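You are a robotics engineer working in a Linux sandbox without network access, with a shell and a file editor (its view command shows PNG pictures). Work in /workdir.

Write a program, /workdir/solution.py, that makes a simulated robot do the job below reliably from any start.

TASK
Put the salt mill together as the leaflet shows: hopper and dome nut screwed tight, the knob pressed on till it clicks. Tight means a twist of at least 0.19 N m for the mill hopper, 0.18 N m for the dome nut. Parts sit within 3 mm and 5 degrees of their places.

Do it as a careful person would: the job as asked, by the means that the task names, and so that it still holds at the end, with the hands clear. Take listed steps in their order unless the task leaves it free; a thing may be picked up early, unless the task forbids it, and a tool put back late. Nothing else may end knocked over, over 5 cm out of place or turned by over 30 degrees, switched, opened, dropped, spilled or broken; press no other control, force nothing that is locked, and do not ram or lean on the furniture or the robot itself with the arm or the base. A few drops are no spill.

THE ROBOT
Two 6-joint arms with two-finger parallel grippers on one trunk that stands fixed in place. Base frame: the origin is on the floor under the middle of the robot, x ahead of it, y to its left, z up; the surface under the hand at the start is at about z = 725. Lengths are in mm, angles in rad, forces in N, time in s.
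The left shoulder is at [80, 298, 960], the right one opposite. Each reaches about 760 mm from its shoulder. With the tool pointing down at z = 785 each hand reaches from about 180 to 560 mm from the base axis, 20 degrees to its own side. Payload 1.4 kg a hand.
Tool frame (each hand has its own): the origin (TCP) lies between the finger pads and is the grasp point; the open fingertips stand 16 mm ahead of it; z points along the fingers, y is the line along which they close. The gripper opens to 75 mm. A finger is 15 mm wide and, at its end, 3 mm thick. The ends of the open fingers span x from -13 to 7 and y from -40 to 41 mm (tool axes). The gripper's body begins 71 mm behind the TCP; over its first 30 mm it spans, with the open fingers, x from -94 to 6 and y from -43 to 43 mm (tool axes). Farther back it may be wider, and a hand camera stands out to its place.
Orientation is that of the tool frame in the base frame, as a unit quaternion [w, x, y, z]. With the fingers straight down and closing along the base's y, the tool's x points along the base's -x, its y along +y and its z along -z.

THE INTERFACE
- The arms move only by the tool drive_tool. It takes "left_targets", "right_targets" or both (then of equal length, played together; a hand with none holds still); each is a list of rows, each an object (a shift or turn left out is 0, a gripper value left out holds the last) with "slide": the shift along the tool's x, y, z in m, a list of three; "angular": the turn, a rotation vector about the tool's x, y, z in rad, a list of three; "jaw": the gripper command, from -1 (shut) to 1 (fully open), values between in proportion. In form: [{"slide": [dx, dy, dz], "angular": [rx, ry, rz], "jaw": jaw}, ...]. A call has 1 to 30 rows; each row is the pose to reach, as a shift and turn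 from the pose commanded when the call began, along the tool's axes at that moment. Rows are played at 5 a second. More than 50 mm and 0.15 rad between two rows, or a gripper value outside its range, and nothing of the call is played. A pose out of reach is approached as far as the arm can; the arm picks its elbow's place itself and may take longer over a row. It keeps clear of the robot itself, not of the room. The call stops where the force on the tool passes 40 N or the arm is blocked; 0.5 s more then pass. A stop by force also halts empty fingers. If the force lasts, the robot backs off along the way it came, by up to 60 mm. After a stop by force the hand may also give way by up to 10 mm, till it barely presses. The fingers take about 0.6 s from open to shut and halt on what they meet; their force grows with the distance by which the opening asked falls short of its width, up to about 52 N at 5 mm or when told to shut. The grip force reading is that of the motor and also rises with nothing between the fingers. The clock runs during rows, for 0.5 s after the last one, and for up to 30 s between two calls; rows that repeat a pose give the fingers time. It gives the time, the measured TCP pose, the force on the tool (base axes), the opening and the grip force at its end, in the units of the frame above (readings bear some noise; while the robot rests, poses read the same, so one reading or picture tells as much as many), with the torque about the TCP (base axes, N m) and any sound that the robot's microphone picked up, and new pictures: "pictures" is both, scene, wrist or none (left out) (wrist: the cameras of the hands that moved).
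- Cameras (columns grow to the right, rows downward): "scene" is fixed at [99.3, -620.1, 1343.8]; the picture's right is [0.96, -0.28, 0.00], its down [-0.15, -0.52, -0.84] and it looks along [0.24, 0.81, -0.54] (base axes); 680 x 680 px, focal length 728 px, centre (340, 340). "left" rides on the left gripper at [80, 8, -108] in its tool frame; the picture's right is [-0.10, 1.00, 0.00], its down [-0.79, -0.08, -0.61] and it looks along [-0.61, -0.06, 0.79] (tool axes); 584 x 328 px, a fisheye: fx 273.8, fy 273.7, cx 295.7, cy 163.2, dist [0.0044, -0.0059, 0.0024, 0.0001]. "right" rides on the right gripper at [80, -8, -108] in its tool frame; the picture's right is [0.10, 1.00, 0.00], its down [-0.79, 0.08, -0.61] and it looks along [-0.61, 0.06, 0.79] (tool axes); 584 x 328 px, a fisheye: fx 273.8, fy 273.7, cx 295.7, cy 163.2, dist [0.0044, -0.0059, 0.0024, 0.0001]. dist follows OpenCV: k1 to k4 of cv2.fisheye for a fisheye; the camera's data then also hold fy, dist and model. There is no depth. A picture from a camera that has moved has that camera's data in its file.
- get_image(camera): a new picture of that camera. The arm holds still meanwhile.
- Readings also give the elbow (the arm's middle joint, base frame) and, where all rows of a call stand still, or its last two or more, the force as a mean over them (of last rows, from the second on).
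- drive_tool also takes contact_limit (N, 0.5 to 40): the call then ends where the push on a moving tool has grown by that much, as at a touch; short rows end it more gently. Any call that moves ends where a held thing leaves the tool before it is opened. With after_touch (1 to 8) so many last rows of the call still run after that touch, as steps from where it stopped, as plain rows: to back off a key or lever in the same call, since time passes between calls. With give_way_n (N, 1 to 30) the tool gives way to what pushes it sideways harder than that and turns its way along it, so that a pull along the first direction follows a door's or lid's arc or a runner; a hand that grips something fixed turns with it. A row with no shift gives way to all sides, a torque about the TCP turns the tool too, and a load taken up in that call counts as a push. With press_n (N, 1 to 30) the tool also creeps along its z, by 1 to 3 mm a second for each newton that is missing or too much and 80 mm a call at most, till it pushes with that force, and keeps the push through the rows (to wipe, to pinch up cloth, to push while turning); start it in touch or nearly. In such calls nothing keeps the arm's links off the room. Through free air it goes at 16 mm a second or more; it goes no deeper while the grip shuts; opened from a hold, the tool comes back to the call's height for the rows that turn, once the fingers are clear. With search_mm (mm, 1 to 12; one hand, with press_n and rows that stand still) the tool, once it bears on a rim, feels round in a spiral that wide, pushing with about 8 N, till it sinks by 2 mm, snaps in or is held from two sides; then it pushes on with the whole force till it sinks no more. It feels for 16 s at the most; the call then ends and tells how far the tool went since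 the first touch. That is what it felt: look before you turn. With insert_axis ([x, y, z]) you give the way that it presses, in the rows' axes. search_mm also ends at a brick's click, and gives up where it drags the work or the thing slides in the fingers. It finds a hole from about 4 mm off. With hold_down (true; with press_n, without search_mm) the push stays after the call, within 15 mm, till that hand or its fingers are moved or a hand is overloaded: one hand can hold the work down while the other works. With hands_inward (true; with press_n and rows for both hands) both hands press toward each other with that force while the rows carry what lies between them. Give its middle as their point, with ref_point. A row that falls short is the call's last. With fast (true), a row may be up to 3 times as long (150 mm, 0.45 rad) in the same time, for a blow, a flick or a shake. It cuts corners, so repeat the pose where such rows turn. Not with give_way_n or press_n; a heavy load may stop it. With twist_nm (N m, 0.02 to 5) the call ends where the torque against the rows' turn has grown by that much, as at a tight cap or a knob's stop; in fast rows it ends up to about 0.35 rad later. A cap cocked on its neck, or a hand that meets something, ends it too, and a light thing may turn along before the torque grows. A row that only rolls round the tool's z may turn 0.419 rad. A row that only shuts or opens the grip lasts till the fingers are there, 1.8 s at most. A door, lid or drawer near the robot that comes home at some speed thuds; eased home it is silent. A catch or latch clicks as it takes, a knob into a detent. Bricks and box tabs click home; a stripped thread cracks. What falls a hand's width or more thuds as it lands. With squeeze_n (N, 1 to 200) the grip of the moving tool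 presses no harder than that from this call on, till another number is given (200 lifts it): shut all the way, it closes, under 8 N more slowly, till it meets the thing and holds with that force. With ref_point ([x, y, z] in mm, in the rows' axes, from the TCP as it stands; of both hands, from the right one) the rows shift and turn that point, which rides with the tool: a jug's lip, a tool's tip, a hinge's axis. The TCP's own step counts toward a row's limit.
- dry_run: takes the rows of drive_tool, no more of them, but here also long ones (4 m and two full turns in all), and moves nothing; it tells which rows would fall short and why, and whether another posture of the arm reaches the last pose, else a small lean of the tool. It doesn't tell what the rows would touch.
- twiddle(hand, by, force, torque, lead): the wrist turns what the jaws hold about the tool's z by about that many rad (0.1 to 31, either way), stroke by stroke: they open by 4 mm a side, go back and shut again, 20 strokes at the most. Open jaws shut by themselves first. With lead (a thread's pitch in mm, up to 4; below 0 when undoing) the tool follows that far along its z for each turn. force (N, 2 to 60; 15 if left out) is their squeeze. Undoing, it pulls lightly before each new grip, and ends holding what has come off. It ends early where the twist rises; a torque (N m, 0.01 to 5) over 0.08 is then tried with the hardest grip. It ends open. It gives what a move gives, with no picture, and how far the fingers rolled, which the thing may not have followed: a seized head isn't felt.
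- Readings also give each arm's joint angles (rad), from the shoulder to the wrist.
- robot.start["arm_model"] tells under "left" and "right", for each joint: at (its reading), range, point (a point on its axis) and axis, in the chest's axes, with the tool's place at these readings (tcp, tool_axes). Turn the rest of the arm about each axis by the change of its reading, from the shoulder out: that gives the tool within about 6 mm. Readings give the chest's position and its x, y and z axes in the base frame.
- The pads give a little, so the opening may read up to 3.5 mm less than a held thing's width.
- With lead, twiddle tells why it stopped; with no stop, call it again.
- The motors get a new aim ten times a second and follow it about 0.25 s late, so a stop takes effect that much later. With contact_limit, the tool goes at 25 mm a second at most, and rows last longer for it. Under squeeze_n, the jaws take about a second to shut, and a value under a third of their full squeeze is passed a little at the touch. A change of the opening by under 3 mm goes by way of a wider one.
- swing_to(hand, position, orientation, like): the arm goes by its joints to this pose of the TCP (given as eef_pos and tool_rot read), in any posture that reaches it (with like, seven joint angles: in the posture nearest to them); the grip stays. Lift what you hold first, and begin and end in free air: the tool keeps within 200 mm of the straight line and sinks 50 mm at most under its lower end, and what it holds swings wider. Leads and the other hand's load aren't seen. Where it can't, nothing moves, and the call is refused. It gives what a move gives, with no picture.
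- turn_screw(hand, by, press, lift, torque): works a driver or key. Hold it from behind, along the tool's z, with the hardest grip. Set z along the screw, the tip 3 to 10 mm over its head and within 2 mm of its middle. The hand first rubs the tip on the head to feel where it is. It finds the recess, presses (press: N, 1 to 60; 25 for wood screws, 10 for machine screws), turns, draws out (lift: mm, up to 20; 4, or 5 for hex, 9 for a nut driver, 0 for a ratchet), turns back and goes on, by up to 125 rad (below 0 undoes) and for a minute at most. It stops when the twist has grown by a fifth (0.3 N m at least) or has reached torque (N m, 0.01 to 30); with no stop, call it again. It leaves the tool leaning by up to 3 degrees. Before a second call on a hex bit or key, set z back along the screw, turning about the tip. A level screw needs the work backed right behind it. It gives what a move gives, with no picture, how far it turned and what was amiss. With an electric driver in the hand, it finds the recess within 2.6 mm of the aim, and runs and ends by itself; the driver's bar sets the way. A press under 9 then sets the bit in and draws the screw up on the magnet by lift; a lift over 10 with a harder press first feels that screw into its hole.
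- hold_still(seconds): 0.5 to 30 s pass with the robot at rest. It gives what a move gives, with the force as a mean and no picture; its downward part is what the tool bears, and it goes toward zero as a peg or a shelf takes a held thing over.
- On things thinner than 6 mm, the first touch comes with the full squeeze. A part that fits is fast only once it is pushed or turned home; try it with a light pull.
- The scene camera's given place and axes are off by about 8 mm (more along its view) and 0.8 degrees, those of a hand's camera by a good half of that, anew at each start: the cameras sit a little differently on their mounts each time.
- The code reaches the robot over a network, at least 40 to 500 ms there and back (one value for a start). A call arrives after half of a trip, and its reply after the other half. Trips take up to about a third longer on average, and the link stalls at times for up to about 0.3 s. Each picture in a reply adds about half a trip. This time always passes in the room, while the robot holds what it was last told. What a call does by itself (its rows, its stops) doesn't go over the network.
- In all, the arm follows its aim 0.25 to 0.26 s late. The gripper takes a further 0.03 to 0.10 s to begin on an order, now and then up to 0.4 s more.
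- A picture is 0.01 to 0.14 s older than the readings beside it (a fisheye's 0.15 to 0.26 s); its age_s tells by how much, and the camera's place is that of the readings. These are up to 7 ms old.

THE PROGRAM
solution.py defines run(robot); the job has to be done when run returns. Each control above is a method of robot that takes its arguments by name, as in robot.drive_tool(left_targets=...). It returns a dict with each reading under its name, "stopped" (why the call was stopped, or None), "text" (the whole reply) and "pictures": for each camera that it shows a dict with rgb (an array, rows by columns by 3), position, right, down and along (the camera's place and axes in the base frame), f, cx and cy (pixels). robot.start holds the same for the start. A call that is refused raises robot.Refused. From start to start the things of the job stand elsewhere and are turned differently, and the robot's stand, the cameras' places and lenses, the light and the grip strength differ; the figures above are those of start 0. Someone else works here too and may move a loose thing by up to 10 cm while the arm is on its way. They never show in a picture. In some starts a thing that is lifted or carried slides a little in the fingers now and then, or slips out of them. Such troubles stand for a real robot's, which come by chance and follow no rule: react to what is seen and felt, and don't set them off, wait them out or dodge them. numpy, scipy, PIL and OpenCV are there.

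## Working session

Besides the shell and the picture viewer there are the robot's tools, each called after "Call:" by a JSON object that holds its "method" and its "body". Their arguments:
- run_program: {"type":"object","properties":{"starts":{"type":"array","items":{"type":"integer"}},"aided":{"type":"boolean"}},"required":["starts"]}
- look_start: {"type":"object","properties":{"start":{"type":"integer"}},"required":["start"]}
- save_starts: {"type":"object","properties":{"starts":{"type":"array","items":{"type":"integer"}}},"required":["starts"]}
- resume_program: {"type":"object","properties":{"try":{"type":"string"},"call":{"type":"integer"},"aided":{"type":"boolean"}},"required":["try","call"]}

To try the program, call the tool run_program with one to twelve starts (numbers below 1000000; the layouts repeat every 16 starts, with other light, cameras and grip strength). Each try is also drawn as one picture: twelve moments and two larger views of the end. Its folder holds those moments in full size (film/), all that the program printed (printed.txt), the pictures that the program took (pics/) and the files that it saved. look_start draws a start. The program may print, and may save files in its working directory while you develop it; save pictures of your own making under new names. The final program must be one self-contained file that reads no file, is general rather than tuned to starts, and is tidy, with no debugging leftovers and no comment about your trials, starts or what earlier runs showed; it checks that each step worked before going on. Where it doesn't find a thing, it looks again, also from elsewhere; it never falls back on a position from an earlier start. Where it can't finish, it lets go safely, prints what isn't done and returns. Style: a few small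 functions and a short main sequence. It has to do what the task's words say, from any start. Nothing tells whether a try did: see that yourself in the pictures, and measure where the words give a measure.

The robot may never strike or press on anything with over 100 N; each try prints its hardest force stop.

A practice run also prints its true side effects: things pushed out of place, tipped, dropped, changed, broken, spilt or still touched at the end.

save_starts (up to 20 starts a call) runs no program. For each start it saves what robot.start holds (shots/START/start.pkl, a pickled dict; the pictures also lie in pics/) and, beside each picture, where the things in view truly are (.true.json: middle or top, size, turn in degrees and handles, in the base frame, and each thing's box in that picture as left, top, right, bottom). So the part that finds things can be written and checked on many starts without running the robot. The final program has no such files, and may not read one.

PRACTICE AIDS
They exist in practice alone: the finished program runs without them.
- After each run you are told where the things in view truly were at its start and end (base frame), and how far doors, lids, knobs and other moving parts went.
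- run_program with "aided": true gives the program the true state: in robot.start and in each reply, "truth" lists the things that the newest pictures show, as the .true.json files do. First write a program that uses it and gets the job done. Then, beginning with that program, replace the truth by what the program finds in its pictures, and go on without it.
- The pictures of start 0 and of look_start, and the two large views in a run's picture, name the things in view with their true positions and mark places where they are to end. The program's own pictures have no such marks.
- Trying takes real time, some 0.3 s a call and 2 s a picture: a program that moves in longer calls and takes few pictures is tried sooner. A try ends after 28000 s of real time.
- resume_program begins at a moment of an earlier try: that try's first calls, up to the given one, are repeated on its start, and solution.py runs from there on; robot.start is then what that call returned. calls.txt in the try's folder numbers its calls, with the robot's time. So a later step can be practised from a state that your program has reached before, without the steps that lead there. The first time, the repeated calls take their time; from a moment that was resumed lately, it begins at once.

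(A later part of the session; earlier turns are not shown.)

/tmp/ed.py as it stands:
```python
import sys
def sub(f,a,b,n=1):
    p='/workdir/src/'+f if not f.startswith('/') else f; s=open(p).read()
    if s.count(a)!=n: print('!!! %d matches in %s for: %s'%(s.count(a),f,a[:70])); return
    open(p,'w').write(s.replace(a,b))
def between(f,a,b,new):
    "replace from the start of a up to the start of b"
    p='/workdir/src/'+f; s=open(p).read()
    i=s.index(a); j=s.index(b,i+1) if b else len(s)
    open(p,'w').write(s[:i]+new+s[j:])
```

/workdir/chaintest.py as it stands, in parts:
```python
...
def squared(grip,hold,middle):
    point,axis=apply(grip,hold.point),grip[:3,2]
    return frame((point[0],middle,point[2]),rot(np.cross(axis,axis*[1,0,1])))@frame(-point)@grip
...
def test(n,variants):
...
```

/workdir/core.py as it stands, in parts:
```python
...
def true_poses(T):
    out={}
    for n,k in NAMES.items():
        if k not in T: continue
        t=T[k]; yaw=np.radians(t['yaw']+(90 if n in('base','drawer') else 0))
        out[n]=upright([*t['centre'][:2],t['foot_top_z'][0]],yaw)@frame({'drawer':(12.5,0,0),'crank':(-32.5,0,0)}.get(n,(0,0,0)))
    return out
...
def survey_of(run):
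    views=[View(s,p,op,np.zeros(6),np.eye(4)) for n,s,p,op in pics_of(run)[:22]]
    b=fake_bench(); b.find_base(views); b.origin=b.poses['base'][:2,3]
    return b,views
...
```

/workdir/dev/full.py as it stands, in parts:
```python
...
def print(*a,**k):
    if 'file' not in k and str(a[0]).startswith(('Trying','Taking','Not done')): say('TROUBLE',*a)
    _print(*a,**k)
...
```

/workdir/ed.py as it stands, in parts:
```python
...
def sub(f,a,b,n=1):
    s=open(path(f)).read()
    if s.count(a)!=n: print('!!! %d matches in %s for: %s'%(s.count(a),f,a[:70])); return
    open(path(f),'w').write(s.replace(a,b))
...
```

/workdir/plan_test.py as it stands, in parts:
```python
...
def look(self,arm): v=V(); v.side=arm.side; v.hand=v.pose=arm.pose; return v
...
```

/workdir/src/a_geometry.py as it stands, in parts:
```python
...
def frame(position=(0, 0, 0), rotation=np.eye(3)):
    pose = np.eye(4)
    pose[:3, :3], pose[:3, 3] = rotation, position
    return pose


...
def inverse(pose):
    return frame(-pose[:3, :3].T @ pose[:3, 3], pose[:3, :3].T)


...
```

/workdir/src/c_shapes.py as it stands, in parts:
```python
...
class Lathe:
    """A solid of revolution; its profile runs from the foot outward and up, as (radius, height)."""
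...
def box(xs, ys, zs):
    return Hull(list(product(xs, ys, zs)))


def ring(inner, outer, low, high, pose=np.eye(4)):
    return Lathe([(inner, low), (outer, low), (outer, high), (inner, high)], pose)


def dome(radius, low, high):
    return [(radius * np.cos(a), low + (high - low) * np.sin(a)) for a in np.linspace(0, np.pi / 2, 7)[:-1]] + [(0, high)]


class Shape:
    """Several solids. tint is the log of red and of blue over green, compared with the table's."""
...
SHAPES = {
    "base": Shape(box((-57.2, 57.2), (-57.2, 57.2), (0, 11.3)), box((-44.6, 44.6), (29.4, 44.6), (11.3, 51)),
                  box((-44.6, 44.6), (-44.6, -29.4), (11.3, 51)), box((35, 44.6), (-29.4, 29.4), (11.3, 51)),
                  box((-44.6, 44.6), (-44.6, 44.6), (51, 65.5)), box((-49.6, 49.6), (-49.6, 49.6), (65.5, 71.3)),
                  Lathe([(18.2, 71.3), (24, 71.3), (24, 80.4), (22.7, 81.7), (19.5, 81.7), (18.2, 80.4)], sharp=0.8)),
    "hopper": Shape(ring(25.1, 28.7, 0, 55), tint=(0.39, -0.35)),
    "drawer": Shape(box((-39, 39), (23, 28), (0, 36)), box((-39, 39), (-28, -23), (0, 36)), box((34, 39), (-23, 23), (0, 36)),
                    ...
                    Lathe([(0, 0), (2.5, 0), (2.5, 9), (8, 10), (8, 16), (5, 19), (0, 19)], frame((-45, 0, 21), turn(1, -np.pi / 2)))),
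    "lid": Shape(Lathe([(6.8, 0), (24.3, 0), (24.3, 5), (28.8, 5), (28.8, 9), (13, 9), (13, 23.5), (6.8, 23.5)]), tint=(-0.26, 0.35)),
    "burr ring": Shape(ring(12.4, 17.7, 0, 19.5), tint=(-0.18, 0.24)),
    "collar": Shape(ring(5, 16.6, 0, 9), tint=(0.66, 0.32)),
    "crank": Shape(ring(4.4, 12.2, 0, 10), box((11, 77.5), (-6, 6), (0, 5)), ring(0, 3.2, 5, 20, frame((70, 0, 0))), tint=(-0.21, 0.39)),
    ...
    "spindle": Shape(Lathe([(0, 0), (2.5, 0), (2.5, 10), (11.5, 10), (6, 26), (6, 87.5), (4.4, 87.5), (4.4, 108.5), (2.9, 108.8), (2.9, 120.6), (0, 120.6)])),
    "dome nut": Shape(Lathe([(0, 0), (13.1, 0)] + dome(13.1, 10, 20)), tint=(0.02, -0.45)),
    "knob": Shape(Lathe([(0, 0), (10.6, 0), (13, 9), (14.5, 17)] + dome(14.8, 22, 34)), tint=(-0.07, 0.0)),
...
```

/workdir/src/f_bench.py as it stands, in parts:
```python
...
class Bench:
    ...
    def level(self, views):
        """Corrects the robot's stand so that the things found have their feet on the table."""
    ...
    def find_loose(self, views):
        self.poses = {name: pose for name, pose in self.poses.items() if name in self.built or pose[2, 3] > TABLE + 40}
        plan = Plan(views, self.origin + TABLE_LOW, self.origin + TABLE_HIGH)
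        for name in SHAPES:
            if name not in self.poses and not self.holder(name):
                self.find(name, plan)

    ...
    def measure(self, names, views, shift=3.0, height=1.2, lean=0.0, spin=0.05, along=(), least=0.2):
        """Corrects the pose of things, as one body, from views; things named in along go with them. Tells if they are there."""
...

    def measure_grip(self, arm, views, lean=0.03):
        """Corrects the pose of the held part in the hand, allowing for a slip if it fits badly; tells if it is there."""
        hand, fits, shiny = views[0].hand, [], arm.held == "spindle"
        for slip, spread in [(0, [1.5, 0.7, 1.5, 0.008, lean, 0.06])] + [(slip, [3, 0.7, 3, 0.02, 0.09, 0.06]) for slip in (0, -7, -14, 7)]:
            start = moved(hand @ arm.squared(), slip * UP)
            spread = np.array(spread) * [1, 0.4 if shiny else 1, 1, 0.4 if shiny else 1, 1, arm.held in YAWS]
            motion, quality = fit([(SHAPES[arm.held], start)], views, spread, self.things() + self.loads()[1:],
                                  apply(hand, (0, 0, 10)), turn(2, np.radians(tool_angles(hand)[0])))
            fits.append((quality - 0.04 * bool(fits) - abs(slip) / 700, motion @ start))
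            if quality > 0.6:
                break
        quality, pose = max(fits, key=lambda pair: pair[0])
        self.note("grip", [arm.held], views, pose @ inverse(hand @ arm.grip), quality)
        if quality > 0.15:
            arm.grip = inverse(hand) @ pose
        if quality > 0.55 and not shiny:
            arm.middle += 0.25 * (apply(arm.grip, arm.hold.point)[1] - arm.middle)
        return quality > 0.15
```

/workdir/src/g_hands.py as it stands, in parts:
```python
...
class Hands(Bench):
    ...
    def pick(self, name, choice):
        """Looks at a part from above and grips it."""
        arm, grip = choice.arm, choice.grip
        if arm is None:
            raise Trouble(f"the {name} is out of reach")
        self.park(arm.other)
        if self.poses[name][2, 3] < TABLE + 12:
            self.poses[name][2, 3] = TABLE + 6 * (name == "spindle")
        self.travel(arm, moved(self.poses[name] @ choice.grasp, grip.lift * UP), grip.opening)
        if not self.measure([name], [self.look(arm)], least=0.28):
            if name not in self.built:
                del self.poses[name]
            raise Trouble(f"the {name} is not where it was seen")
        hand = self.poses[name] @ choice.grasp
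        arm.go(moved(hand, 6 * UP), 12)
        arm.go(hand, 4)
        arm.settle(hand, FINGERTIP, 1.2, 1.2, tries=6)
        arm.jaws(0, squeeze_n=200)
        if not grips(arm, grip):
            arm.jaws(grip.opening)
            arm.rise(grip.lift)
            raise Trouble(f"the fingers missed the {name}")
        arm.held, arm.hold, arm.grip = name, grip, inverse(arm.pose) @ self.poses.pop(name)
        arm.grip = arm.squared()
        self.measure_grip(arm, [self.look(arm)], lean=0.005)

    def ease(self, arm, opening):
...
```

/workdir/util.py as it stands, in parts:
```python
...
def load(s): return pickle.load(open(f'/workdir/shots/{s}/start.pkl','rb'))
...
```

View /workdir/v/a.png

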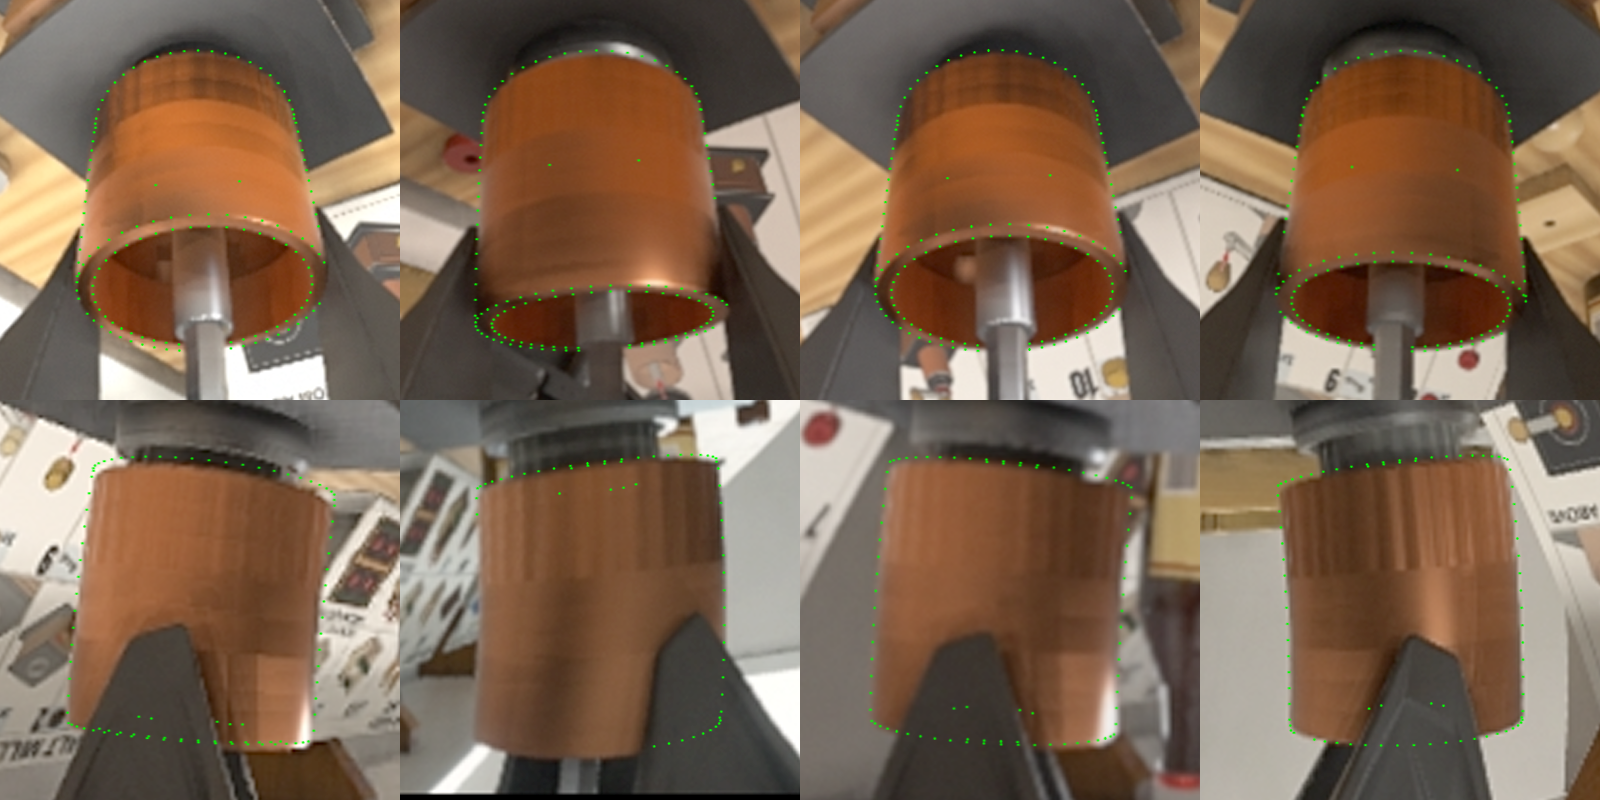

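```bash
cd /workdir && cat > t.py <<'EOF'
from chaintest import *
import chaintest
V={'a':[(25.1,0),(27.7,0),(28.7,1),(28.7,54),(27.7,55),(25.1,55)],
'b':[(25.1,0),(28.3,0),(28.3,55),(25.1,55)],
'c':[(24.7,0),(28.3,0),(28.3,55),(24.7,55)],
'd':[(24.7,0),(27.6,0),(28.5,0.9),(28.5,54.1),(27.6,55),(24.7,55)],
'e':[(24.7,0),(28.4,0),(28.4,54.4),(24.7,54.4)],
'f':[(24.5,0),(28.2,0),(28.2,54.5),(24.5,54.5)],
}
for k in sys.argv[1]:
    SHAPES['hopper']=Shape(Lathe(V[k]),tint=(0.39,-0.35)); test('hopper',{k:(flat_pick,old_two)})
EOF
time (./py t.py abc & ./py t.py def; wait)
```

```text
hopper    d        23 mean [ 0.78  0.09 -0.82  0.71  0.45  0.3  -0.63  0.69] sd [1.04 0.74 0.78 0.5  0.49 0.48] max [2.75 2.26 1.34 1.59]
hopper    a        23 mean [ 0.87  0.07 -0.9   0.7   0.48  0.28 -0.63  0.69] sd [1.02 0.74 0.76 0.48 0.48 0.48] max [2.74 2.25 1.47 1.63]
hopper    e        23 mean [ 1.36  0.1  -0.94  0.68  0.63  0.32 -0.6   0.67] sd [1.07 0.74 0.74 0.71 0.49 0.54] max [3.58 2.3  2.88 1.61]
hopper    b        23 mean [ 2.11  0.07 -1.58  0.68  0.74  0.29 -0.88  0.64] sd [1.17 0.73 0.79 0.74 0.49 0.52] max [4.37 2.71 3.08 1.98]
hopper    f        23 mean [ 1.33  0.1  -0.95  0.68  0.61  0.32 -0.63  0.64] sd [1.06 0.74 0.74 0.71 0.49 0.54] max [3.48 2.39 2.88 1.66]
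hopper    c        23 mean [ 2.    0.1  -1.48  0.68  0.84  0.31 -0.89  0.63] sd [1.22 0.74 0.79 0.87 0.5  0.56] max [4.4  2.74 3.21 1.94]
real	1m5.183s
user	2m7.783s
sys	0m1.268s
```

```bash
cd /workdir && cat > t.py <<'EOF'
from chaintest import *
def rr(i,o,h,c): return [(i,0),(o-c,0),(o,c),(o,h-c),(o-c,h),(i,h)]
V={
'hopper':{'g':rr(24.9,28.7,55,1.3),'h':rr(25.1,28.8,54.6,1.2)},
'collar':{'a':rr(5,16.6,9,0.6),'b':rr(5,16.8,9,1.0)},
'burr ring':{'a':rr(12.4,17.7,19.5,0.6),'b':rr(12.4,17.8,19.8,1.0)},
'lid':{'a':[(6.8,0),(24.3,0),(24.3,5),(28.2,5),(28.8,5.6),(28.8,8.4),(28.2,9),(13,9),(13,22.9),(12.4,23.5),(6.8,23.5)],
       'b':[(6.8,0),(24.3,0),(24.3,5),(27.9,5),(28.9,6),(28.9,8),(27.9,9),(13,9),(13,22.7),(12,23.7),(6.8,23.7)]},
'dome nut':{'a':[(0,0),(12.3,0),(13.1,0.8)]+dome(13.1,10,20),'b':[(0,0),(12.2,0),(12.9,0.7)]+dome(12.9,10,20)},
}
for n in sys.argv[1:]:
    for k in V[n]:
        SHAPES[n]=Shape(Lathe(V[n][k])); test(n,{k:(flat_pick,old_two)})
EOF
time (./py t.py hopper collar "dome nut" & ./py t.py lid "burr ring"; wait)
```

```text
hopper    g        23 mean [ 0.38  0.09 -0.63  0.68  0.36  0.31 -0.56  0.67] sd [1.   0.74 0.76 0.5  0.48 0.47] max [2.17 2.06 1.31 1.55]
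lid       a        23 mean [ 0.44  0.13 -0.17  0.62  0.28  0.17 -0.08  0.66] sd [0.76 0.49 0.58 0.45 0.53 0.68] max [2.76 1.69 1.16 2.02]
hopper    h        23 mean [ 0.15  0.08 -0.4   0.68  0.34  0.3  -0.42  0.67] sd [1.01 0.74 0.72 0.5  0.49 0.47] max [2.02 1.73 1.29 1.33]
collar    a        23 mean [-0.1   0.27  0.2   0.86 -0.07  0.16 -0.46  0.82] sd [0.65 0.42 0.44 0.54 0.55 0.72] max [1.82 0.81 1.42 2.88]
lid       b        23 mean [ 0.48  0.15 -0.21  0.62  0.31  0.17 -0.15  0.65] sd [0.81 0.48 0.59 0.43 0.53 0.68] max [2.85 1.69 1.16 2.05]
collar    b        23 mean [-0.15  0.28  0.23  0.85 -0.08  0.17 -0.45  0.82] sd [0.6  0.41 0.52 0.57 0.56 0.73] max [1.28 1.33 1.43 2.91]
dome nut  a        23 mean [-0.33  0.22 -0.12  0.79 -0.02  0.02 -0.85  0.79] sd [0.62 0.63 0.56 0.61 0.54 0.68] max [1.59 1.11 1.33 2.34]
burr ring a        23 mean [ 0.32  0.28 -0.52  0.72  0.15  0.01 -0.71  0.72] sd [0.74 0.35 0.56 1.04 0.31 0.57] max [1.7  1.4  4.33 1.95]
dome nut  b        23 mean [-0.33  0.2  -0.08  0.79 -0.    0.   -0.84  0.79] sd [0.65 0.63 0.58 0.62 0.54 0.69] max [1.63 1.19 1.4  2.33]
burr ring b        23 mean [ 0.31  0.29 -0.59  0.73  0.13  0.01 -0.78  0.72] sd [0.72 0.34 0.55 1.   0.3  0.56] max [1.71 1.46 4.12 1.93]
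real	1m21.831s
user	2m39.178s
sys	0m3.123s
```

```bash
cd /workdir && cat > t.py <<'EOF'
from chaintest import *
def rr(i,o,h,c): return [(i,0),(o-c,0),(o,c),(o,h-c),(o-c,h),(i,h)]
V={
'burr ring':{'c':Shape(Lathe(rr(12.4,17.7,19.8,0.7))),},
'crank':{'a':Shape(Lathe(rr(4.4,12.2,10,0.7)),box((11,77.5),(-6,6),(0,5)),ring(0,3.2,5,20,frame((70,0,0)))),
 'b':Shape(Lathe(rr(4.4,12.4,10,0.7)),box((11,77.5),(-6,6),(0,5)),ring(0,3.2,5,20,frame((70,0,0)))),
 },
'knob':{'a':Shape(Lathe([(0,0),(9.8,0),(10.8,0.8),(13,9),(14.5,17)]+dome(14.8,22,34))),'b':Shape(Lathe([(0,0),(10.6,0),(13,9),(14.5,17)]+dome(14.6,22,34)))},
}
for n in sys.argv[1:]:
    for k in V[n]:
        SHAPES[n]=V[n][k]; R=test(n,{k:(flat_pick,old_two)})
        print(np.array(R[k])[:,[0,1,2,4,5,6]].T.round(1))
EOF
time (./py t.py crank & ./py t.py knob "burr ring"; wait)
```

```text
knob      a        22 mean [-0.69  0.84  1.08  0.74 -0.88  0.52  1.21  0.71] sd [1.15 1.17 0.51 0.94 0.92 1.36] max [3.49 1.77 3.55 4.38]
[[-1.8 -0.2  1.1 -2.3  0.7 -1.1  1.  -0.6 -0.2 -2.5 -0.5 -0.4 -3.5 -0.5 -0.4 -0.8 -0.4 -0.8  0.5 -1.6  0.7 -1.7]
 [ 0.1  1.6  1.7  1.  -0.1  0.5 -1.   1.   1.1  1.1  0.   0.4  1.3  1.9  0.8  1.8  4.7  0.8 -0.4  1.1 -0.8 -0.1]
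 [ 1.  -0.1  1.6  0.4  1.8  1.5  0.5  1.2  1.3  1.7  1.7  1.   0.7  0.3  0.6  1.5  1.6  1.5  1.1  1.   0.8  1.3]
 [-1.8 -0.6  0.1 -2.  -0.2 -1.3 -0.5 -0.9 -0.3 -1.3 -1.2 -1.1 -3.6 -0.3 -0.3 -0.7 -0.5 -0.8  0.4 -1.8  1.  -1.9]
 [-1.1  1.6  1.8  0.3  0.6 -0.  -0.9  1.7 -0.   0.8  1.  -0.1  1.1  0.9 -0.7  0.7  2.1  0.9 -0.3  1.5 -1.   0.8]
 [ 1.2 -0.2  1.4  0.9  1.8  1.9  2.5  1.5  1.   4.4  2.1  1.   0.7  0.7  1.4  2.2  1.2  1.8 -3.5  1.7  0.5  0.5]]
knob      b        22 mean [-0.49  0.81  1.15  0.73 -0.71  0.52  1.22  0.73] sd [1.32 1.13 0.62 1.19 0.9  1.36] max [3.54 1.89 3.53 4.42]
crank     a        23 mean [-0.56  0.32  2.12  0.55 -0.79  0.19  1.66  0.51] sd [1.3  0.97 0.98 1.07 1.02 0.97] max [3.37 4.79 2.6  3.99]
[[-1.6 -0.1  1.1 -2.2  0.7 -1.1  1.  -0.5 -0.1 -2.3 -0.4 -0.4 -3.5 -0.4 -0.4  2.5 -0.5 -0.8  0.6 -1.6  0.8 -1.7]
 [ 0.2  1.6  1.5  1.  -0.2  0.5 -1.   1.1  0.7  1.   0.1  0.4  1.4  1.8  0.9  1.8  4.5  0.9 -0.4  1.1 -0.8 -0.2]
 [ 1.6  0.1  1.8  0.6  1.9  1.5  0.7  1.3  1.6  1.6  1.8  1.2  0.9  0.5  1.1 -0.7  1.8  1.6  1.2  1.1  0.9  1.3]
 [-1.7 -0.6  0.1 -1.8 -0.2 -1.3 -0.5 -0.9 -0.3 -1.2 -1.3 -1.1 -3.5 -0.3 -0.3  2.7 -0.5 -0.8  0.5 -1.8  1.  -1.8]
 [-1.1  1.6  1.8  0.3  0.7 -0.  -0.9  1.6  0.   0.8  1.  -0.1  1.1  0.9 -0.7  0.7  2.   0.9 -0.3  1.5 -1.   0.7]
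 [ 1.2 -0.   1.7  0.8  2.   2.   2.7  1.6  1.   4.4  2.3  1.2  0.8  0.8  1.5  0.   1.3  1.9 -3.3  1.9  0.7  0.6]]
burr ring c        23 mean [ 0.38  0.27 -0.63  0.73  0.26 -0.   -0.84  0.72] sd [0.69 0.34 0.55 0.87 0.31 0.57] max [1.6  1.53 3.35 2.06]
[[-1.6  0.3 -0.1  1.4  1.   0.1  1.   0.3 -0.3  0.7  0.9  0.8 -0.5  0.3  0.2 -0.2 -0.6  0.2  0.5  1.1  1.1  0.7  1.4]
 [ 0.4  0.2 -0.5  0.5  0.   0.5  0.5  0.   0.7  0.5  0.4  0.4  0.2  0.2 -0.4  0.7  0.5  0.7  0.2  0.3  0.3  0.4 -0.5]
 [ 0.7 -1.3  0.3 -0.6 -1.1 -1.  -1.4 -0.2  0.  -1.1 -0.7 -0.6 -0.2 -0.8 -0.8 -0.2 -0.  -1.2 -0.2 -0.7 -0.6 -1.5 -1. ]
 [-3.4  1.3  0.1  0.7  0.6  0.4  0.3  0.   0.8 -0.   0.4  0.3  0.3 -0.1  0.2  0.6 -0.2  0.6 -0.   1.1  0.8  0.1  1.2]
 [-0.1  0.4  0.  -0.7 -0.   0.3  0.5 -0.1  0.3 -0.1 -0.2 -0.4 -0.2  0.3 -0.4 -0.2  0.2  0.7  0.1 -0.2 -0.2  0.2 -0.2]
 [-0.9 -1.7  0.2 -0.4 -0.4 -0.5 -0.1 -0.5 -0.2 -0.4 -1.6 -2.1 -1.1 -0.4 -1.1 -0.7 -0.8 -1.1 -0.6 -1.8 -0.8 -1.4 -1.1]]
[[-1.4 -0.4 -1.3 -0.6  1.8 -1.4 -1.5 -1.  -1.2 -0.8  0.2 -2.3  1.  -1.3  1.4 -1.  -2.  -0.7 -1.1  3.4 -0.7 -0.8 -1.4]
 [-0.4  1.1  1.6 -1.6  0.6 -0.2  0.9 -0.6 -0.1 -0.6  0.8 -1.   1.7  1.5 -0.1  0.6  1.9  0.6 -0.   0.8  0.1  1.3 -1.5]
 [ 1.7  1.8  4.8  2.9  2.6  2.9  3.3  1.6  1.4  3.2  2.1  3.2  2.3 -0.   1.4  1.2  1.6  1.9  2.   1.6  1.   1.5  2.7]
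 [-1.9 -0.5 -1.7 -0.2  1.8  0.4 -0.8 -1.4 -1.8 -0.4  0.2 -2.6  0.4 -1.4 -1.9 -1.6 -1.3 -1.1 -0.4  1.5 -1.  -1.4 -1. ]
 [-1.   0.9  1.6 -1.6  1.3  0.5 -0.6 -0.4 -0.3  0.1  0.8 -0.3  1.7  1.3  0.2 -1.2  1.2 -0.3 -0.4  1.1 -0.2  1.6 -1.7]
 [ 2.6  2.3  4.   2.2  1.2  1.2  1.6  1.9  1.9  1.7 -0.   2.1  2.2 -0.2  2.2  1.6  0.5  1.5  2.9 -0.   1.5  1.   2.5]]
crank     b        23 mean [-0.65  0.31  2.17  0.55 -0.65  0.32  1.57  0.53] sd [1.22 0.95 1.03 0.92 1.08 0.9 ] max [3.36 4.65 2.56 3.77]
[[-1.5 -0.4 -1.1 -1.   1.2 -1.8 -1.3 -0.6 -1.  -0.6  0.3 -2.5  1.5 -1.  -1.2 -1.1 -1.7 -0.8 -0.9  3.4 -0.9 -0.6 -1.4]
 [-0.6  1.1  1.6 -1.2  0.7 -0.8  0.8 -0.6 -0.  -0.5  0.3 -0.8  1.8  1.5  0.1  0.7  1.9  0.6 -0.1  0.8  0.2  1.3 -1.6]
 [ 1.9  1.7  4.6  3.2  3.1  3.   3.4  1.5  1.3  3.   2.7  3.1  2.1 -0.2  2.8  1.   1.4  1.9  1.8  1.6  1.1  1.4  2.7]
 [-1.2 -0.4 -0.6 -0.8  1.6 -0.2 -0.6 -1.  -1.3 -0.8  0.6 -2.6  0.1 -1.3 -1.7 -1.6 -1.2 -1.  -0.   1.4 -0.6 -0.8 -0.8]
 [-0.6  0.8  3.1  0.2  1.4  0.1 -0.5 -0.4 -0.2  0.   0.4 -0.3  1.9  1.3  0.1 -1.2  1.1 -0.3 -0.8  1.1  0.1  1.7 -1.7]
 [ 1.9  2.2  3.8  2.   1.9  1.2  1.5  1.7  1.8  2.   0.3  2.1  2.3 -0.2  2.1  1.7  0.4  1.4  2.2 -0.   0.9  0.5  2.4]]
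real	0m40.963s
user	1m19.545s
sys	0m1.502s
```

```bash
cd /workdir && cat ledges.py; for s in 56 57 58 60 61 62 63 64 65 66 67; do echo "== $s"; grep -E "(dipped|again|lowered|height) \['hopper" runs/025_start$s/trace.txt | cut -c1-150 | sed 's/true([^)]*z\([0-9.]*\)).*/z\1/' ; done
```

```text
import re,glob,sys,itertools
for run in sorted(glob.glob('runs/'+sys.argv[1])):
    L=[re.search(r"over \['(.*?)'\] (\S+)",l) for l in open(run+'/trace.txt')]
    L=[m.groups() for m in L if m]
    if L: print(run[-2:],' '.join('%s%s:%d'%(k[0][:4],k[1][:3],len(list(g))) for k,g in itertools.groupby(L)))
== 56
[250 466s]    dipped ['hopper', 'spindle'] [-0.7, 0.6, -1.9] z807.0
[251 467s]    again ['hopper', 'spindle'] [-0.7, 0.6, -1.9] z807.0
[257 473s]    dipped ['hopper', 'spindle'] [-0.9, 0.5, -1.9] z807.0
[258 474s]    again ['hopper', 'spindle'] [-0.9, 0.5, -2.0] z807.0
[260 476s]    dipped ['hopper', 'spindle'] [-1.2, 0.2, -2.5] z806.0
[261 477s]    again ['hopper', 'spindle'] [0.5, -1.6, -5.8] z803.0
[262 478s]    lowered ['hopper'] -1.4 [0.136, -0.094] z803.0
[269 483s]    height ['hopper'] 77.5 z803.0
== 57
[283 578s]    dipped ['hopper', 'spindle'] [-0.9, 0.7, -5.7] z803.0
[284 579s]    lowered ['hopper'] -1.4 [-0.034, 0.027] z803.0
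[291 584s]    height ['hopper'] 78.5 z803.0
== 58
[226 506s]    dipped ['hopper', 'spindle'] [-0.3, 0.8, -4.3] z803.0
[227 507s]    lowered ['hopper'] -0.121 [-0.032, 0.17] z803.0
[234 514s]    height ['hopper'] 77.5 z803.0
== 60
[246 509s]    dipped ['hopper', 'spindle'] [-0.7, -0.3, -6.8] z803.0
[247 510s]    lowered ['hopper'] -2.4 [0.168, 0.137] z803.0
[254 516s]    height ['hopper'] 77.2 z803.0
== 61
[291 564s]    dipped ['hopper', 'spindle'] [0.1, -0.1, -1.8] z807.0
[292 565s]    again ['hopper', 'spindle'] [0.1, -0.0, -1.8] z807.0
[295 568s]    dipped ['hopper', 'spindle'] [-0.4, 0.5, -1.9] z807.0
[296 569s]    again ['hopper', 'spindle'] [-0.3, 0.4, -1.9] z807.0
[298 571s]    dipped ['hopper', 'spindle'] [-0.2, 0.4, -1.8] z807.0
[299 572s]    again ['hopper', 'spindle'] [-0.2, 0.1, -2.0] z807.0
[304 577s]    dipped ['hopper', 'spindle'] [-0.4, -0.5, -2.7] z807.0
[305 578s]    again ['hopper', 'spindle'] [-0.3, -0.7, -2.9] z807.0
[319 593s]    dipped ['hopper', 'spindle'] [-1.7, 1.3, -2.5] z807.0
[320 594s]    again ['hopper', 'spindle'] [1.3, -0.9, -5.4] z803.0
[321 595s]    lowered ['hopper'] -2.1 [0.028, -0.522] z803.0
[328 600s]    height ['hopper'] 76.9 z803.0
== 62
[266 514s]    dipped ['hopper', 'spindle'] [1.1, -0.9, -4.6] z803.0
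[267 515s]    lowered ['hopper'] -0.202 [0.07, -0.042] z803.0
[274 520s]    height ['hopper'] 78.0 z803.0
== 63
[251 555s]    dipped ['hopper', 'spindle'] [-0.376, 0.012, 0.524] z807.0
[252 556s]    again ['hopper', 'spindle'] [-0.376, 0.012, 0.524] z807.0
[258 564s]    dipped ['hopper', 'spindle'] [0.4, -0.4, -3.4] z803.0
[259 565s]    lowered ['hopper'] 0.9 [-0.06, 0.053] z803.0
[266 571s]    height ['hopper'] 78.2 z803.0
== 64
[243 474s]    dipped ['hopper', 'spindle'] [-1.9, -2.0, -3.5] z806.0
[244 475s]    lowered ['hopper'] 0.607 [-0.214, -0.216] z806.0
[251 480s]    height ['hopper'] 77.6 z803.0
== 65
[285 586s]    dipped ['hopper', 'spindle'] [-0.9, 0.6, -0.1] z807.0
[286 587s]    again ['hopper', 'spindle'] [-0.9, 0.6, -0.1] z807.0
[290 592s]    dipped ['hopper', 'spindle'] [0.238, 0.314, -0.221] z807.0
[291 593s]    again ['hopper', 'spindle'] [0.25, 0.313, -0.221] z807.0
[293 595s]    dipped ['hopper', 'spindle'] [0.562, 0.076, -0.183] z807.0
[294 596s]    again ['hopper', 'spindle'] [0.604, 0.049, -0.382] z807.0
[308 612s]    dipped ['hopper', 'spindle'] [0.004, -0.034, -0.386] z807.0
[309 614s]    again ['hopper', 'spindle'] [0.05, -0.067, -0.383] z807.0
[312 617s]    dipped ['hopper', 'spindle'] [-1.1, 0.9, -0.4] z807.0
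[313 618s]    again ['hopper', 'spindle'] [-1.1, 0.9, -0.4] z807.0
[327 634s]    dipped ['hopper', 'spindle'] [-1.2, 0.1, -0.5] z807.0
[328 636s]    again ['hopper', 'spindle'] [-1.2, 0.0, -0.5] z807.0
[335 643s]    dipped ['hopper', 'spindle'] [-0.3, 1.0, -0.4] z807.0
[336 644s]    again ['hopper', 'spindle'] [-0.3, 1.0, -0.4] z807.0
[339 648s]    dipped ['hopper', 'spindle'] [-1.2, -0.3, -0.7] z807.0
[340 649s]    again ['hopper', 'spindle'] [-1.1, -0.4, -0.7] z807.0
[347 657s]    dipped ['hopper', 'spindle'] [0.249, 0.681, -0.684] z807.0
[348 658s]    again ['hopper', 'spindle'] [0.2, 0.7, -0.8] z807.0
[357 668s]    dipped ['hopper', 'spindle'] [0.2, -2.0, -4.4] z803.0
[358 670s]    lowered ['hopper'] -0.232 [-0.088, 0.07] z803.0
[365 675s]    height ['hopper'] 77.2 z803.0
== 66
[226 440s]    dipped ['hopper', 'spindle'] [-1.7, 1.0, -1.2] z807.0
[227 441s]    again ['hopper', 'spindle'] [-1.5, 0.9, -1.3] z807.0
[231 445s]    dipped ['hopper', 'spindle'] [-0.2, 0.0, -1.3] z807.0
[232 446s]    again ['hopper', 'spindle'] [-0.2, 0.0, -1.4] z807.0
[234 448s]    dipped ['hopper', 'spindle'] [-0.3, 0.2, -1.3] z807.0
[235 449s]    again ['hopper', 'spindle'] [-0.2, 0.1, -1.4] z807.0
[240 454s]    dipped ['hopper', 'spindle'] [-0.6, 0.7, -3.1] z807.0
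[241 455s]    again ['hopper', 'spindle'] [-0.6, 0.7, -3.3] z807.0
[242 456s]    lowered ['hopper'] 1.2 [0.092, -0.062] z807.0
[249 462s]    dipped ['hopper', 'spindle'] [-0.8, 0.5, -2.2] z806.0
[250 463s]    again ['hopper', 'spindle'] [-0.8, 0.5, -2.3] z806.0
[252 464s]    dipped ['hopper', 'spindle'] [-0.9, 0.6, -2.4] z806.0
[253 466s]    again ['hopper', 'spindle'] [-1.0, 0.7, -2.4] z806.0
[265 478s]    dipped ['hopper', 'spindle'] [0.5, -0.2, -4.1] z803.0
[266 479s]    lowered ['hopper'] 0.168 [0.075, -0.049] z803.0
[273 484s]    height ['hopper'] 78.9 z803.0
== 67
[202 399s]    dipped ['hopper', 'spindle'] [0.158, -0.05, -0.077] z807.0
[203 400s]    again ['hopper', 'spindle'] [0.302, -0.16, 0.021] z807.0
[211 409s]    dipped ['hopper', 'spindle'] [0.289, -0.044, -0.202] z807.0
[212 410s]    again ['hopper', 'spindle'] [0.285, -0.039, -0.283] z807.0
[216 414s]    dipped ['hopper', 'spindle'] [0.244, -0.077, -0.235] z807.0
[217 415s]    again ['hopper', 'spindle'] [0.222, -0.161, -0.312] z807.0
[223 421s]    dipped ['hopper', 'spindle'] [1.2, -0.7, -4.2] z803.0
[224 422s]    lowered ['hopper'] 0.091 [0.03, -0.02] z803.0
[231 427s]    height ['hopper'] 78.6 z803.0
```

```bash
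cd /workdir && mkdir -p old/v025b && cp src/*.py old/v025b/ && cat > t.py <<'EOF'
from ed import *
sub('c_shapes','''def ring(inner, outer, low, high, pose=np.eye(4)):
    return Lathe([(inner, low), (outer, low), (outer, high), (inner, high)], pose)
''','''def ring(inner, outer, low, high, pose=np.eye(4)):
    return Lathe([(inner, low), (outer, low), (outer, high), (inner, high)], pose)


def bevelled(radius, low, high, bevel):
    return [(radius - bevel, low), (radius, low + bevel), (radius, high - bevel), (radius - bevel, high)]
''')
sub('c_shapes','Shape(ring(25.1, 28.7, 0, 55), tint','Shape(Lathe([(25.1, 0), *bevelled(28.8, 0, 54.7, 1.2), (25.1, 54.7)]), tint')
sub('c_shapes','''Shape(Lathe([(6.8, 0), (24.3, 0), (24.3, 5), (28.8, 5), (28.8, 9), (13, 9), (13, 23.5), (6.8, 23.5)]), tint''',
 '''Shape(Lathe([(6.8, 0), (24.3, 0), (24.3, 5), *bevelled(28.8, 5, 9, 0.6), (13, 9), (13, 22.9), (12.4, 23.5), (6.8, 23.5)]),
                 tint''')
sub('c_shapes','Shape(ring(5, 16.6, 0, 9), tint','Shape(Lathe([(5, 0), *bevelled(16.7, 0, 9, 0.8), (5, 9)]), tint')
sub('c_shapes','[(0, 0), (13.1, 0)] + dome','[(0, 0), (12.3, 0), (13.1, 0.8)] + dome')
sub('f_bench','def measure_grip(self, arm, views, lean=0.03):','def measure_grip(self, arm, views, height=1.5, lean=0.03):')
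sub('f_bench','[(0, [1.5, 0.7, 1.5, 0.008, lean, 0.06])]','[(0, [1.5, 0.7, height, 0.008, lean, 0.06])]')
sub('g_hands','if not self.measure([name], [self.look(arm)], least=0.28):','if not self.measure([name], [self.look(arm)], height=0.4, least=0.28):')
sub('g_hands','''        arm.held, arm.hold, arm.grip = name, grip, inverse(arm.pose) @ self.poses.pop(name)
        arm.grip = arm.squared()
        self.measure_grip(arm, [self.look(arm)], lean=0.005)
''','''        view = self.look(arm)
        arm.held, arm.hold, arm.grip = name, grip, inverse(view.hand) @ self.poses.pop(name)
        arm.grip = arm.squared()
        self.measure_grip(arm, [view], 0.3, 0.005)
''')
EOF
./py t.py; cat ed.py; cat plan_test.py; grep -n "find_loose\|survey_of" *.py | head
```

```text
def path(f): return f if f.startswith('/') else '/workdir/src/'+f+('' if f.endswith('.py') else '.py')
def sub(f,a,b,n=1):
    s=open(path(f)).read()
    if s.count(a)!=n: print('!!! %d matches in %s for: %s'%(s.count(a),f,a[:70])); return
    open(path(f),'w').write(s.replace(a,b))
def between(f,a,b,new):
    "replace from the start of a up to the start of b"
    s=open(path(f)).read()
    i=s.index(a); j=s.index(b,i+1) if b else len(s)
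    open(path(f),'w').write(s[:i]+new+s[j:])
"all steps on true layouts against an ideal arm with no vision: planner feasibility"
import sys,json,pickle,os,glob,time,numpy as np
src=''.join(open(f).read() for f in sorted(glob.glob('/workdir/src/*.py'))); G={'__name__':'sol'}; exec(compile(src,'src','exec'),G); globals().update({k:v for k,v in G.items() if k[0]!='_'})
NAMES={'base':'salt mill base','drawer':'mill drawer','burr ring':'burr ring','spindle':'mill spindle','spindle rest':'spindle rest','hopper':'mill hopper','lid':'hopper lid','collar':'thrust collar','crank':'mill crank','dome nut':'dome nut','knob':'crank knob'}
def layout(s):
    T={}
    for f in glob.glob(f'/workdir/shots/{s}/pics/*.true.json'):
        X=json.load(open(f)); X=X['things'] if isinstance(X,dict) and 'things' in X else X
        T.update({t['name']:t for t in X})
    for run in glob.glob(f'/workdir/runs/0*_start*/ck_51.pkl'):
        if int(run.split('start')[1].split('/')[0])%16==s: T={**pickle.load(open(run,'rb'))['truth'],**T}
    out={}
    for n,k in NAMES.items():
        if k not in T: continue
        t=T[k]; yaw=np.radians(t['yaw']+(90 if n in('base','drawer') else 0))*(n in YAWS)
        out[n]=upright([*t['centre'][:2],t['foot_top_z'][0]],yaw)@frame({'drawer':(12.5,0,0),'crank':(-32.5,0,0)}.get(n,(0,0,0)))
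    if 'spindle' not in out and 'spindle rest' in out: out['spindle']=upright(out['spindle rest'][:3,3]+6*UP)
    return out
class Fake:
    Refused=RuntimeError
    def __init__(s):
        s.q={k:joints_for(k,mirrored(k,300,350,1020,0,10,0)) for k in SIGN}; s.aim=dict(s.q); s.op={k:75 for k in SIGN}; s.t=0; s.n=0; s.start=s.reply()
    def reply(s):
        r=dict(time_s=s.t,text='',stopped=None); s.n+=1
        for k,q in s.q.items():
            P=chain(k,q)[6]; r.update({k+'_eef_pos':P[:3,3].tolist(),k+'_tool_rot':np.roll(Rotation.from_matrix(P[:3,:3]).as_quat(),1),k+'_joint angles':np.insert(q,2,0),k+'_grip_width':s.op[k]})
        return r
    def drive_tool(s,**kw):
        for k in s.q:
            P=chain(k,s.aim[k])[6]
            for w in kw.get(k+'_targets',[]):
                s.aim[k]=joints_for(k,P@frame(np.array(w['slide'])*1000,rot(w['angular']))); s.q[k]=s.aim[k]-np.clip(s.aim[k]-s.q[k],-FRICTION,FRICTION); s.t+=0.2
                if 'jaw' in w: s.op[k]=(w['jaw']+1)*37.5 or WIDTH[0]
        s.t+=0.9; return s.reply()
    def swing_to(s,hand,**kw): s.aim[hand]=s.q[hand].copy(); s.t+=1; return s.reply()
WIDTH=[0]; LOG=[]; CNT=[0]
class V: support=0
def look(self,arm): v=V(); v.side=arm.side; v.hand=v.pose=arm.pose; return v
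_pick,_strokes,_aside,_watch,_read=Hands.pick,Assembly.strokes,Hands.set_aside,Assembly.watch,Arm.read
def pick(self,name,c):
    if c.arm: WIDTH[0]=c.grip.width-1; LOG.append('%s:%s%.0f'%(name[:4],c.arm.side[0],c.cost))
    return _pick(self,name,c)
def strokes(self,name,h):
    WIDTH[0]=GRIPS[name].width-1; r=_strokes(self,name,h); LOG.append('arc%.0f'%(r[2]-r[3])); return r
def aside(self,name,*a,**k): LOG.append('ASIDE'); return _aside(self,name,*a,**k)
def watch(self,*a):
    r=_watch(self,*a)
    if not r: LOG.append('NOWATCH')
    return r
def twist(self): CNT[0]+=1; return 0.2 if CNT[0]%10<8 else 1.2
def read(self,reply):
    _read(self,reply)
    if self.held=='knob' and self.pose[2,3]<915: self.heard+='snap'
Hands.pick,Assembly.strokes,Hands.set_aside,Assembly.watch,Arm.twist,Arm.read=pick,strokes,aside,watch,twist,read
Bench.look=look; Bench.measure=lambda *a,**k:True; Bench.measure_grip=lambda *a,**k:True; G['fit']=lambda *a,**k:(np.eye(4),0.5); Bench.note=lambda *a:None
Bench.search=lambda self:self.set_mill(self.poses['base'])
Assembly.drawer_gaps=lambda self,arm:(0,0)
_way=Bench.way_to; CARRY=[]
def way(self,arm,*a):
    w=_way(self,arm,*a)
    if w and arm.held:
        f=(np.array(w)@arm.grip)[:,:3,3]; CARRY.append('%s z%.0f e%.0f'%(arm.held[:4],f[:,2].max()-TABLE,f[:,0].min()-self.origin[0]+232))
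    return w
Bench.way_to=way
def test(s,seed=None,upto=99):
    LOG.clear(); robot=Fake(); b=Assembly(robot); b.poses=layout(s); b.origin=b.poses['base'][:2,3].copy(); b.room.append((SURROUNDINGS,frame((*b.origin,TABLE)))); t=time.time()
    miss=[n for n in NAMES if n not in b.poses]
    if seed is not None:
        rng=np.random.default_rng(seed); b.poses={n:moved(p,np.r_[rng.normal(size=2)*[5,5],0]*0+np.r_[np.random.default_rng(seed).normal(size=2)*8,0]) for n,p in b.poses.items()}; b.origin=b.poses['base'][:2,3].copy(); b.room[1]=(SURROUNDINGS,frame((*b.origin,TABLE)))
    for label,step in STEPS[1:upto]:
        if not attempt(robot,b,label,step): LOG.append('FAILED '+label); break
    if os.environ.get('CARRY'): print('    ',', '.join(CARRY))
    CARRY.clear(); print(s,miss or '',' '.join(LOG),'| %d calls %.0fs cpu %.0f'%(robot.n,robot.t,time.time()-t),flush=True)
if __name__=='__main__':
    for s in eval(sys.argv[1]): test(s,*map(eval,sys.argv[2:]))
core.py:85:def survey_of(run):
solution.py:992:        self.find_loose(views)
solution.py:995:    def find_loose(self, views):
solution.py:1009:        self.find_loose(views)
```

```bash
cd /workdir && cat > surv.py <<'EOF'
from core import *
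for d in sys.argv[1:]:
    run=d.split('/')[-1]
    b,views=survey_of(run); b.mishaps=0
    Q={}; _fit=fit
    b.find_loose(views); b.level(views)
    T=true_poses(pickle.load(open(sorted(glob.glob(d+'/ck_*.pkl'),key=lambda f:int(f.split('_')[-1][:-4]))[0],'rb'))['truth'])
    names=[n for n in T if n in b.poses and n!='spindle']
    A=np.array([b.poses[n][:2,3] for n in names])@[1,1j]; B=np.array([T[n][:2,3] for n in names])@[1,1j]
    r=np.exp(1j*np.angle(((B-B.mean())*np.conj(A-A.mean())).sum())); e=np.abs((A-A.mean())*r-(B-B.mean()))
    print(run,'missing',[n for n in SHAPES if n not in b.poses],' '.join('%s %.1f/%.1f'%(n[:3],x,b.poses[n][2,3]-725) for n,x in zip(names,e)),flush=True)
EOF
time (./py surv.py runs/025_start{56,57,58,59,60,61} runs/024_start{52,53} & ./py surv.py runs/025_start{62,63,64,65,66,67} runs/024_start{54,55}; wait)
```

```text
025_start62 missing [] bas 0.6/0.1 dra 0.4/0.3 bur 0.4/0.3 spi 0.3/-0.2 hop 0.8/-0.1 lid 0.5/-0.7 col 0.4/-0.3 cra 1.3/1.1 dom 0.8/-1.3 kno 0.7/0.9
025_start56 missing [] bas 0.8/0.5 dra 0.7/-0.2 bur 0.4/0.0 spi 0.3/-0.4 hop 1.0/-0.6 lid 0.2/0.6 col 0.6/-0.6 cra 1.5/-0.8 dom 0.5/0.0 kno 0.2/1.4
025_start63 missing [] bas 0.2/-0.1 dra 0.7/1.4 bur 1.3/-0.2 spi 1.0/-1.0 hop 1.1/-0.0 lid 1.3/0.9 col 1.3/0.2 cra 1.4/1.2 dom 1.3/-1.0 kno 2.2/-1.2
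025_start57 missing [] bas 0.3/0.1 dra 0.4/1.2 bur 0.9/-0.2 spi 0.6/-0.6 hop 0.3/0.6 lid 0.1/0.4 col 0.6/-1.1 cra 1.6/1.2 dom 0.2/0.8 kno 2.1/-2.4
025_start64 missing [] bas 0.1/-0.8 dra 0.9/0.8 bur 0.5/0.2 spi 0.1/-1.0 hop 0.9/1.1 lid 0.6/-0.1 col 0.4/-0.8 cra 1.7/0.6 dom 0.3/-0.5 kno 0.6/0.6
025_start58 missing [] bas 0.3/-0.1 dra 1.0/0.6 bur 0.6/0.1 spi 1.0/-0.1 hop 1.2/-0.1 lid 0.2/0.2 col 0.8/-0.0 cra 1.8/0.1 dom 0.4/-1.0 kno 1.4/0.2
025_start65 missing [] bas 0.3/0.5 dra 0.5/-0.8 bur 0.1/-0.2 spi 0.6/-0.0 hop 1.0/-0.4 lid 1.0/1.1 col 0.3/-0.2 cra 1.2/-0.2 dom 0.7/-0.8 kno 0.2/1.1
025_start59 missing [] bas 0.5/-0.0 dra 0.9/-0.1 bur 0.1/-0.1 spi 0.2/-0.5 hop 0.5/-0.0 lid 0.4/-0.2 col 1.0/0.5 cra 1.5/0.2 dom 0.5/-1.3 kno 0.3/1.4
025_start66 missing [] bas 0.6/-0.1 dra 0.1/0.4 bur 0.2/0.3 spi 0.3/0.2 hop 0.5/0.5 lid 0.2/-0.1 col 0.4/-1.5 cra 1.5/0.5 dom 0.4/-0.4 kno 1.1/0.4
025_start60 missing [] bas 0.2/-0.1 dra 1.2/-0.2 bur 0.9/0.4 spi 0.2/-0.8 hop 0.9/-0.2 lid 0.6/0.1 col 0.4/-2.0 cra 1.3/1.1 dom 1.1/-0.0 kno 0.6/1.7
025_start67 missing [] bas 0.8/0.3 dra 0.4/0.8 bur 0.4/0.1 spi 1.1/0.0 hop 0.4/0.8 lid 0.3/-0.0 col 0.7/-1.2 cra 1.8/0.8 dom 0.3/-2.7 kno 1.0/1.1
025_start61 missing [] bas 0.7/0.4 dra 0.6/1.1 bur 0.2/-0.6 spi 0.7/-0.0 hop 0.5/-0.9 lid 0.3/0.6 col 0.2/-0.1 cra 1.5/0.4 dom 0.2/-1.4 kno 0.6/0.4
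024_start52 missing [] bas 0.5/0.1 dra 1.5/0.7 bur 1.0/-0.2 spi 0.3/-1.0 hop 0.6/0.1 lid 0.5/0.3 col 0.3/0.1 cra 2.3/1.0 dom 0.2/-1.5 kno 0.9/0.4
024_start54 missing [] bas 0.2/0.1 dra 0.4/-0.1 bur 0.6/-0.1 spi 0.5/-0.4 hop 0.4/0.1 lid 0.3/0.6 col 0.4/-0.9 cra 1.0/0.7 dom 0.3/-0.3 kno 0.9/0.3
024_start55 missing [] bas 0.3/-0.1 dra 0.8/1.2 bur 0.6/-0.4 spi 0.3/0.1 hop 1.1/0.6 lid 0.3/-0.5 col 0.3/-0.6 cra 0.8/0.2 dom 0.9/-1.2 kno 0.7/0.7
024_start53 missing [] bas 0.2/0.1 dra 0.7/0.0 bur 1.0/-0.4 spi 0.6/-0.2 hop 1.5/0.1 lid 1.1/0.1 col 2.2/0.1 cra 0.9/0.1 dom 0.6/-1.2 kno 0.5/1.3
real	6m2.082s
user	11m31.529s
sys	0m21.125s
```

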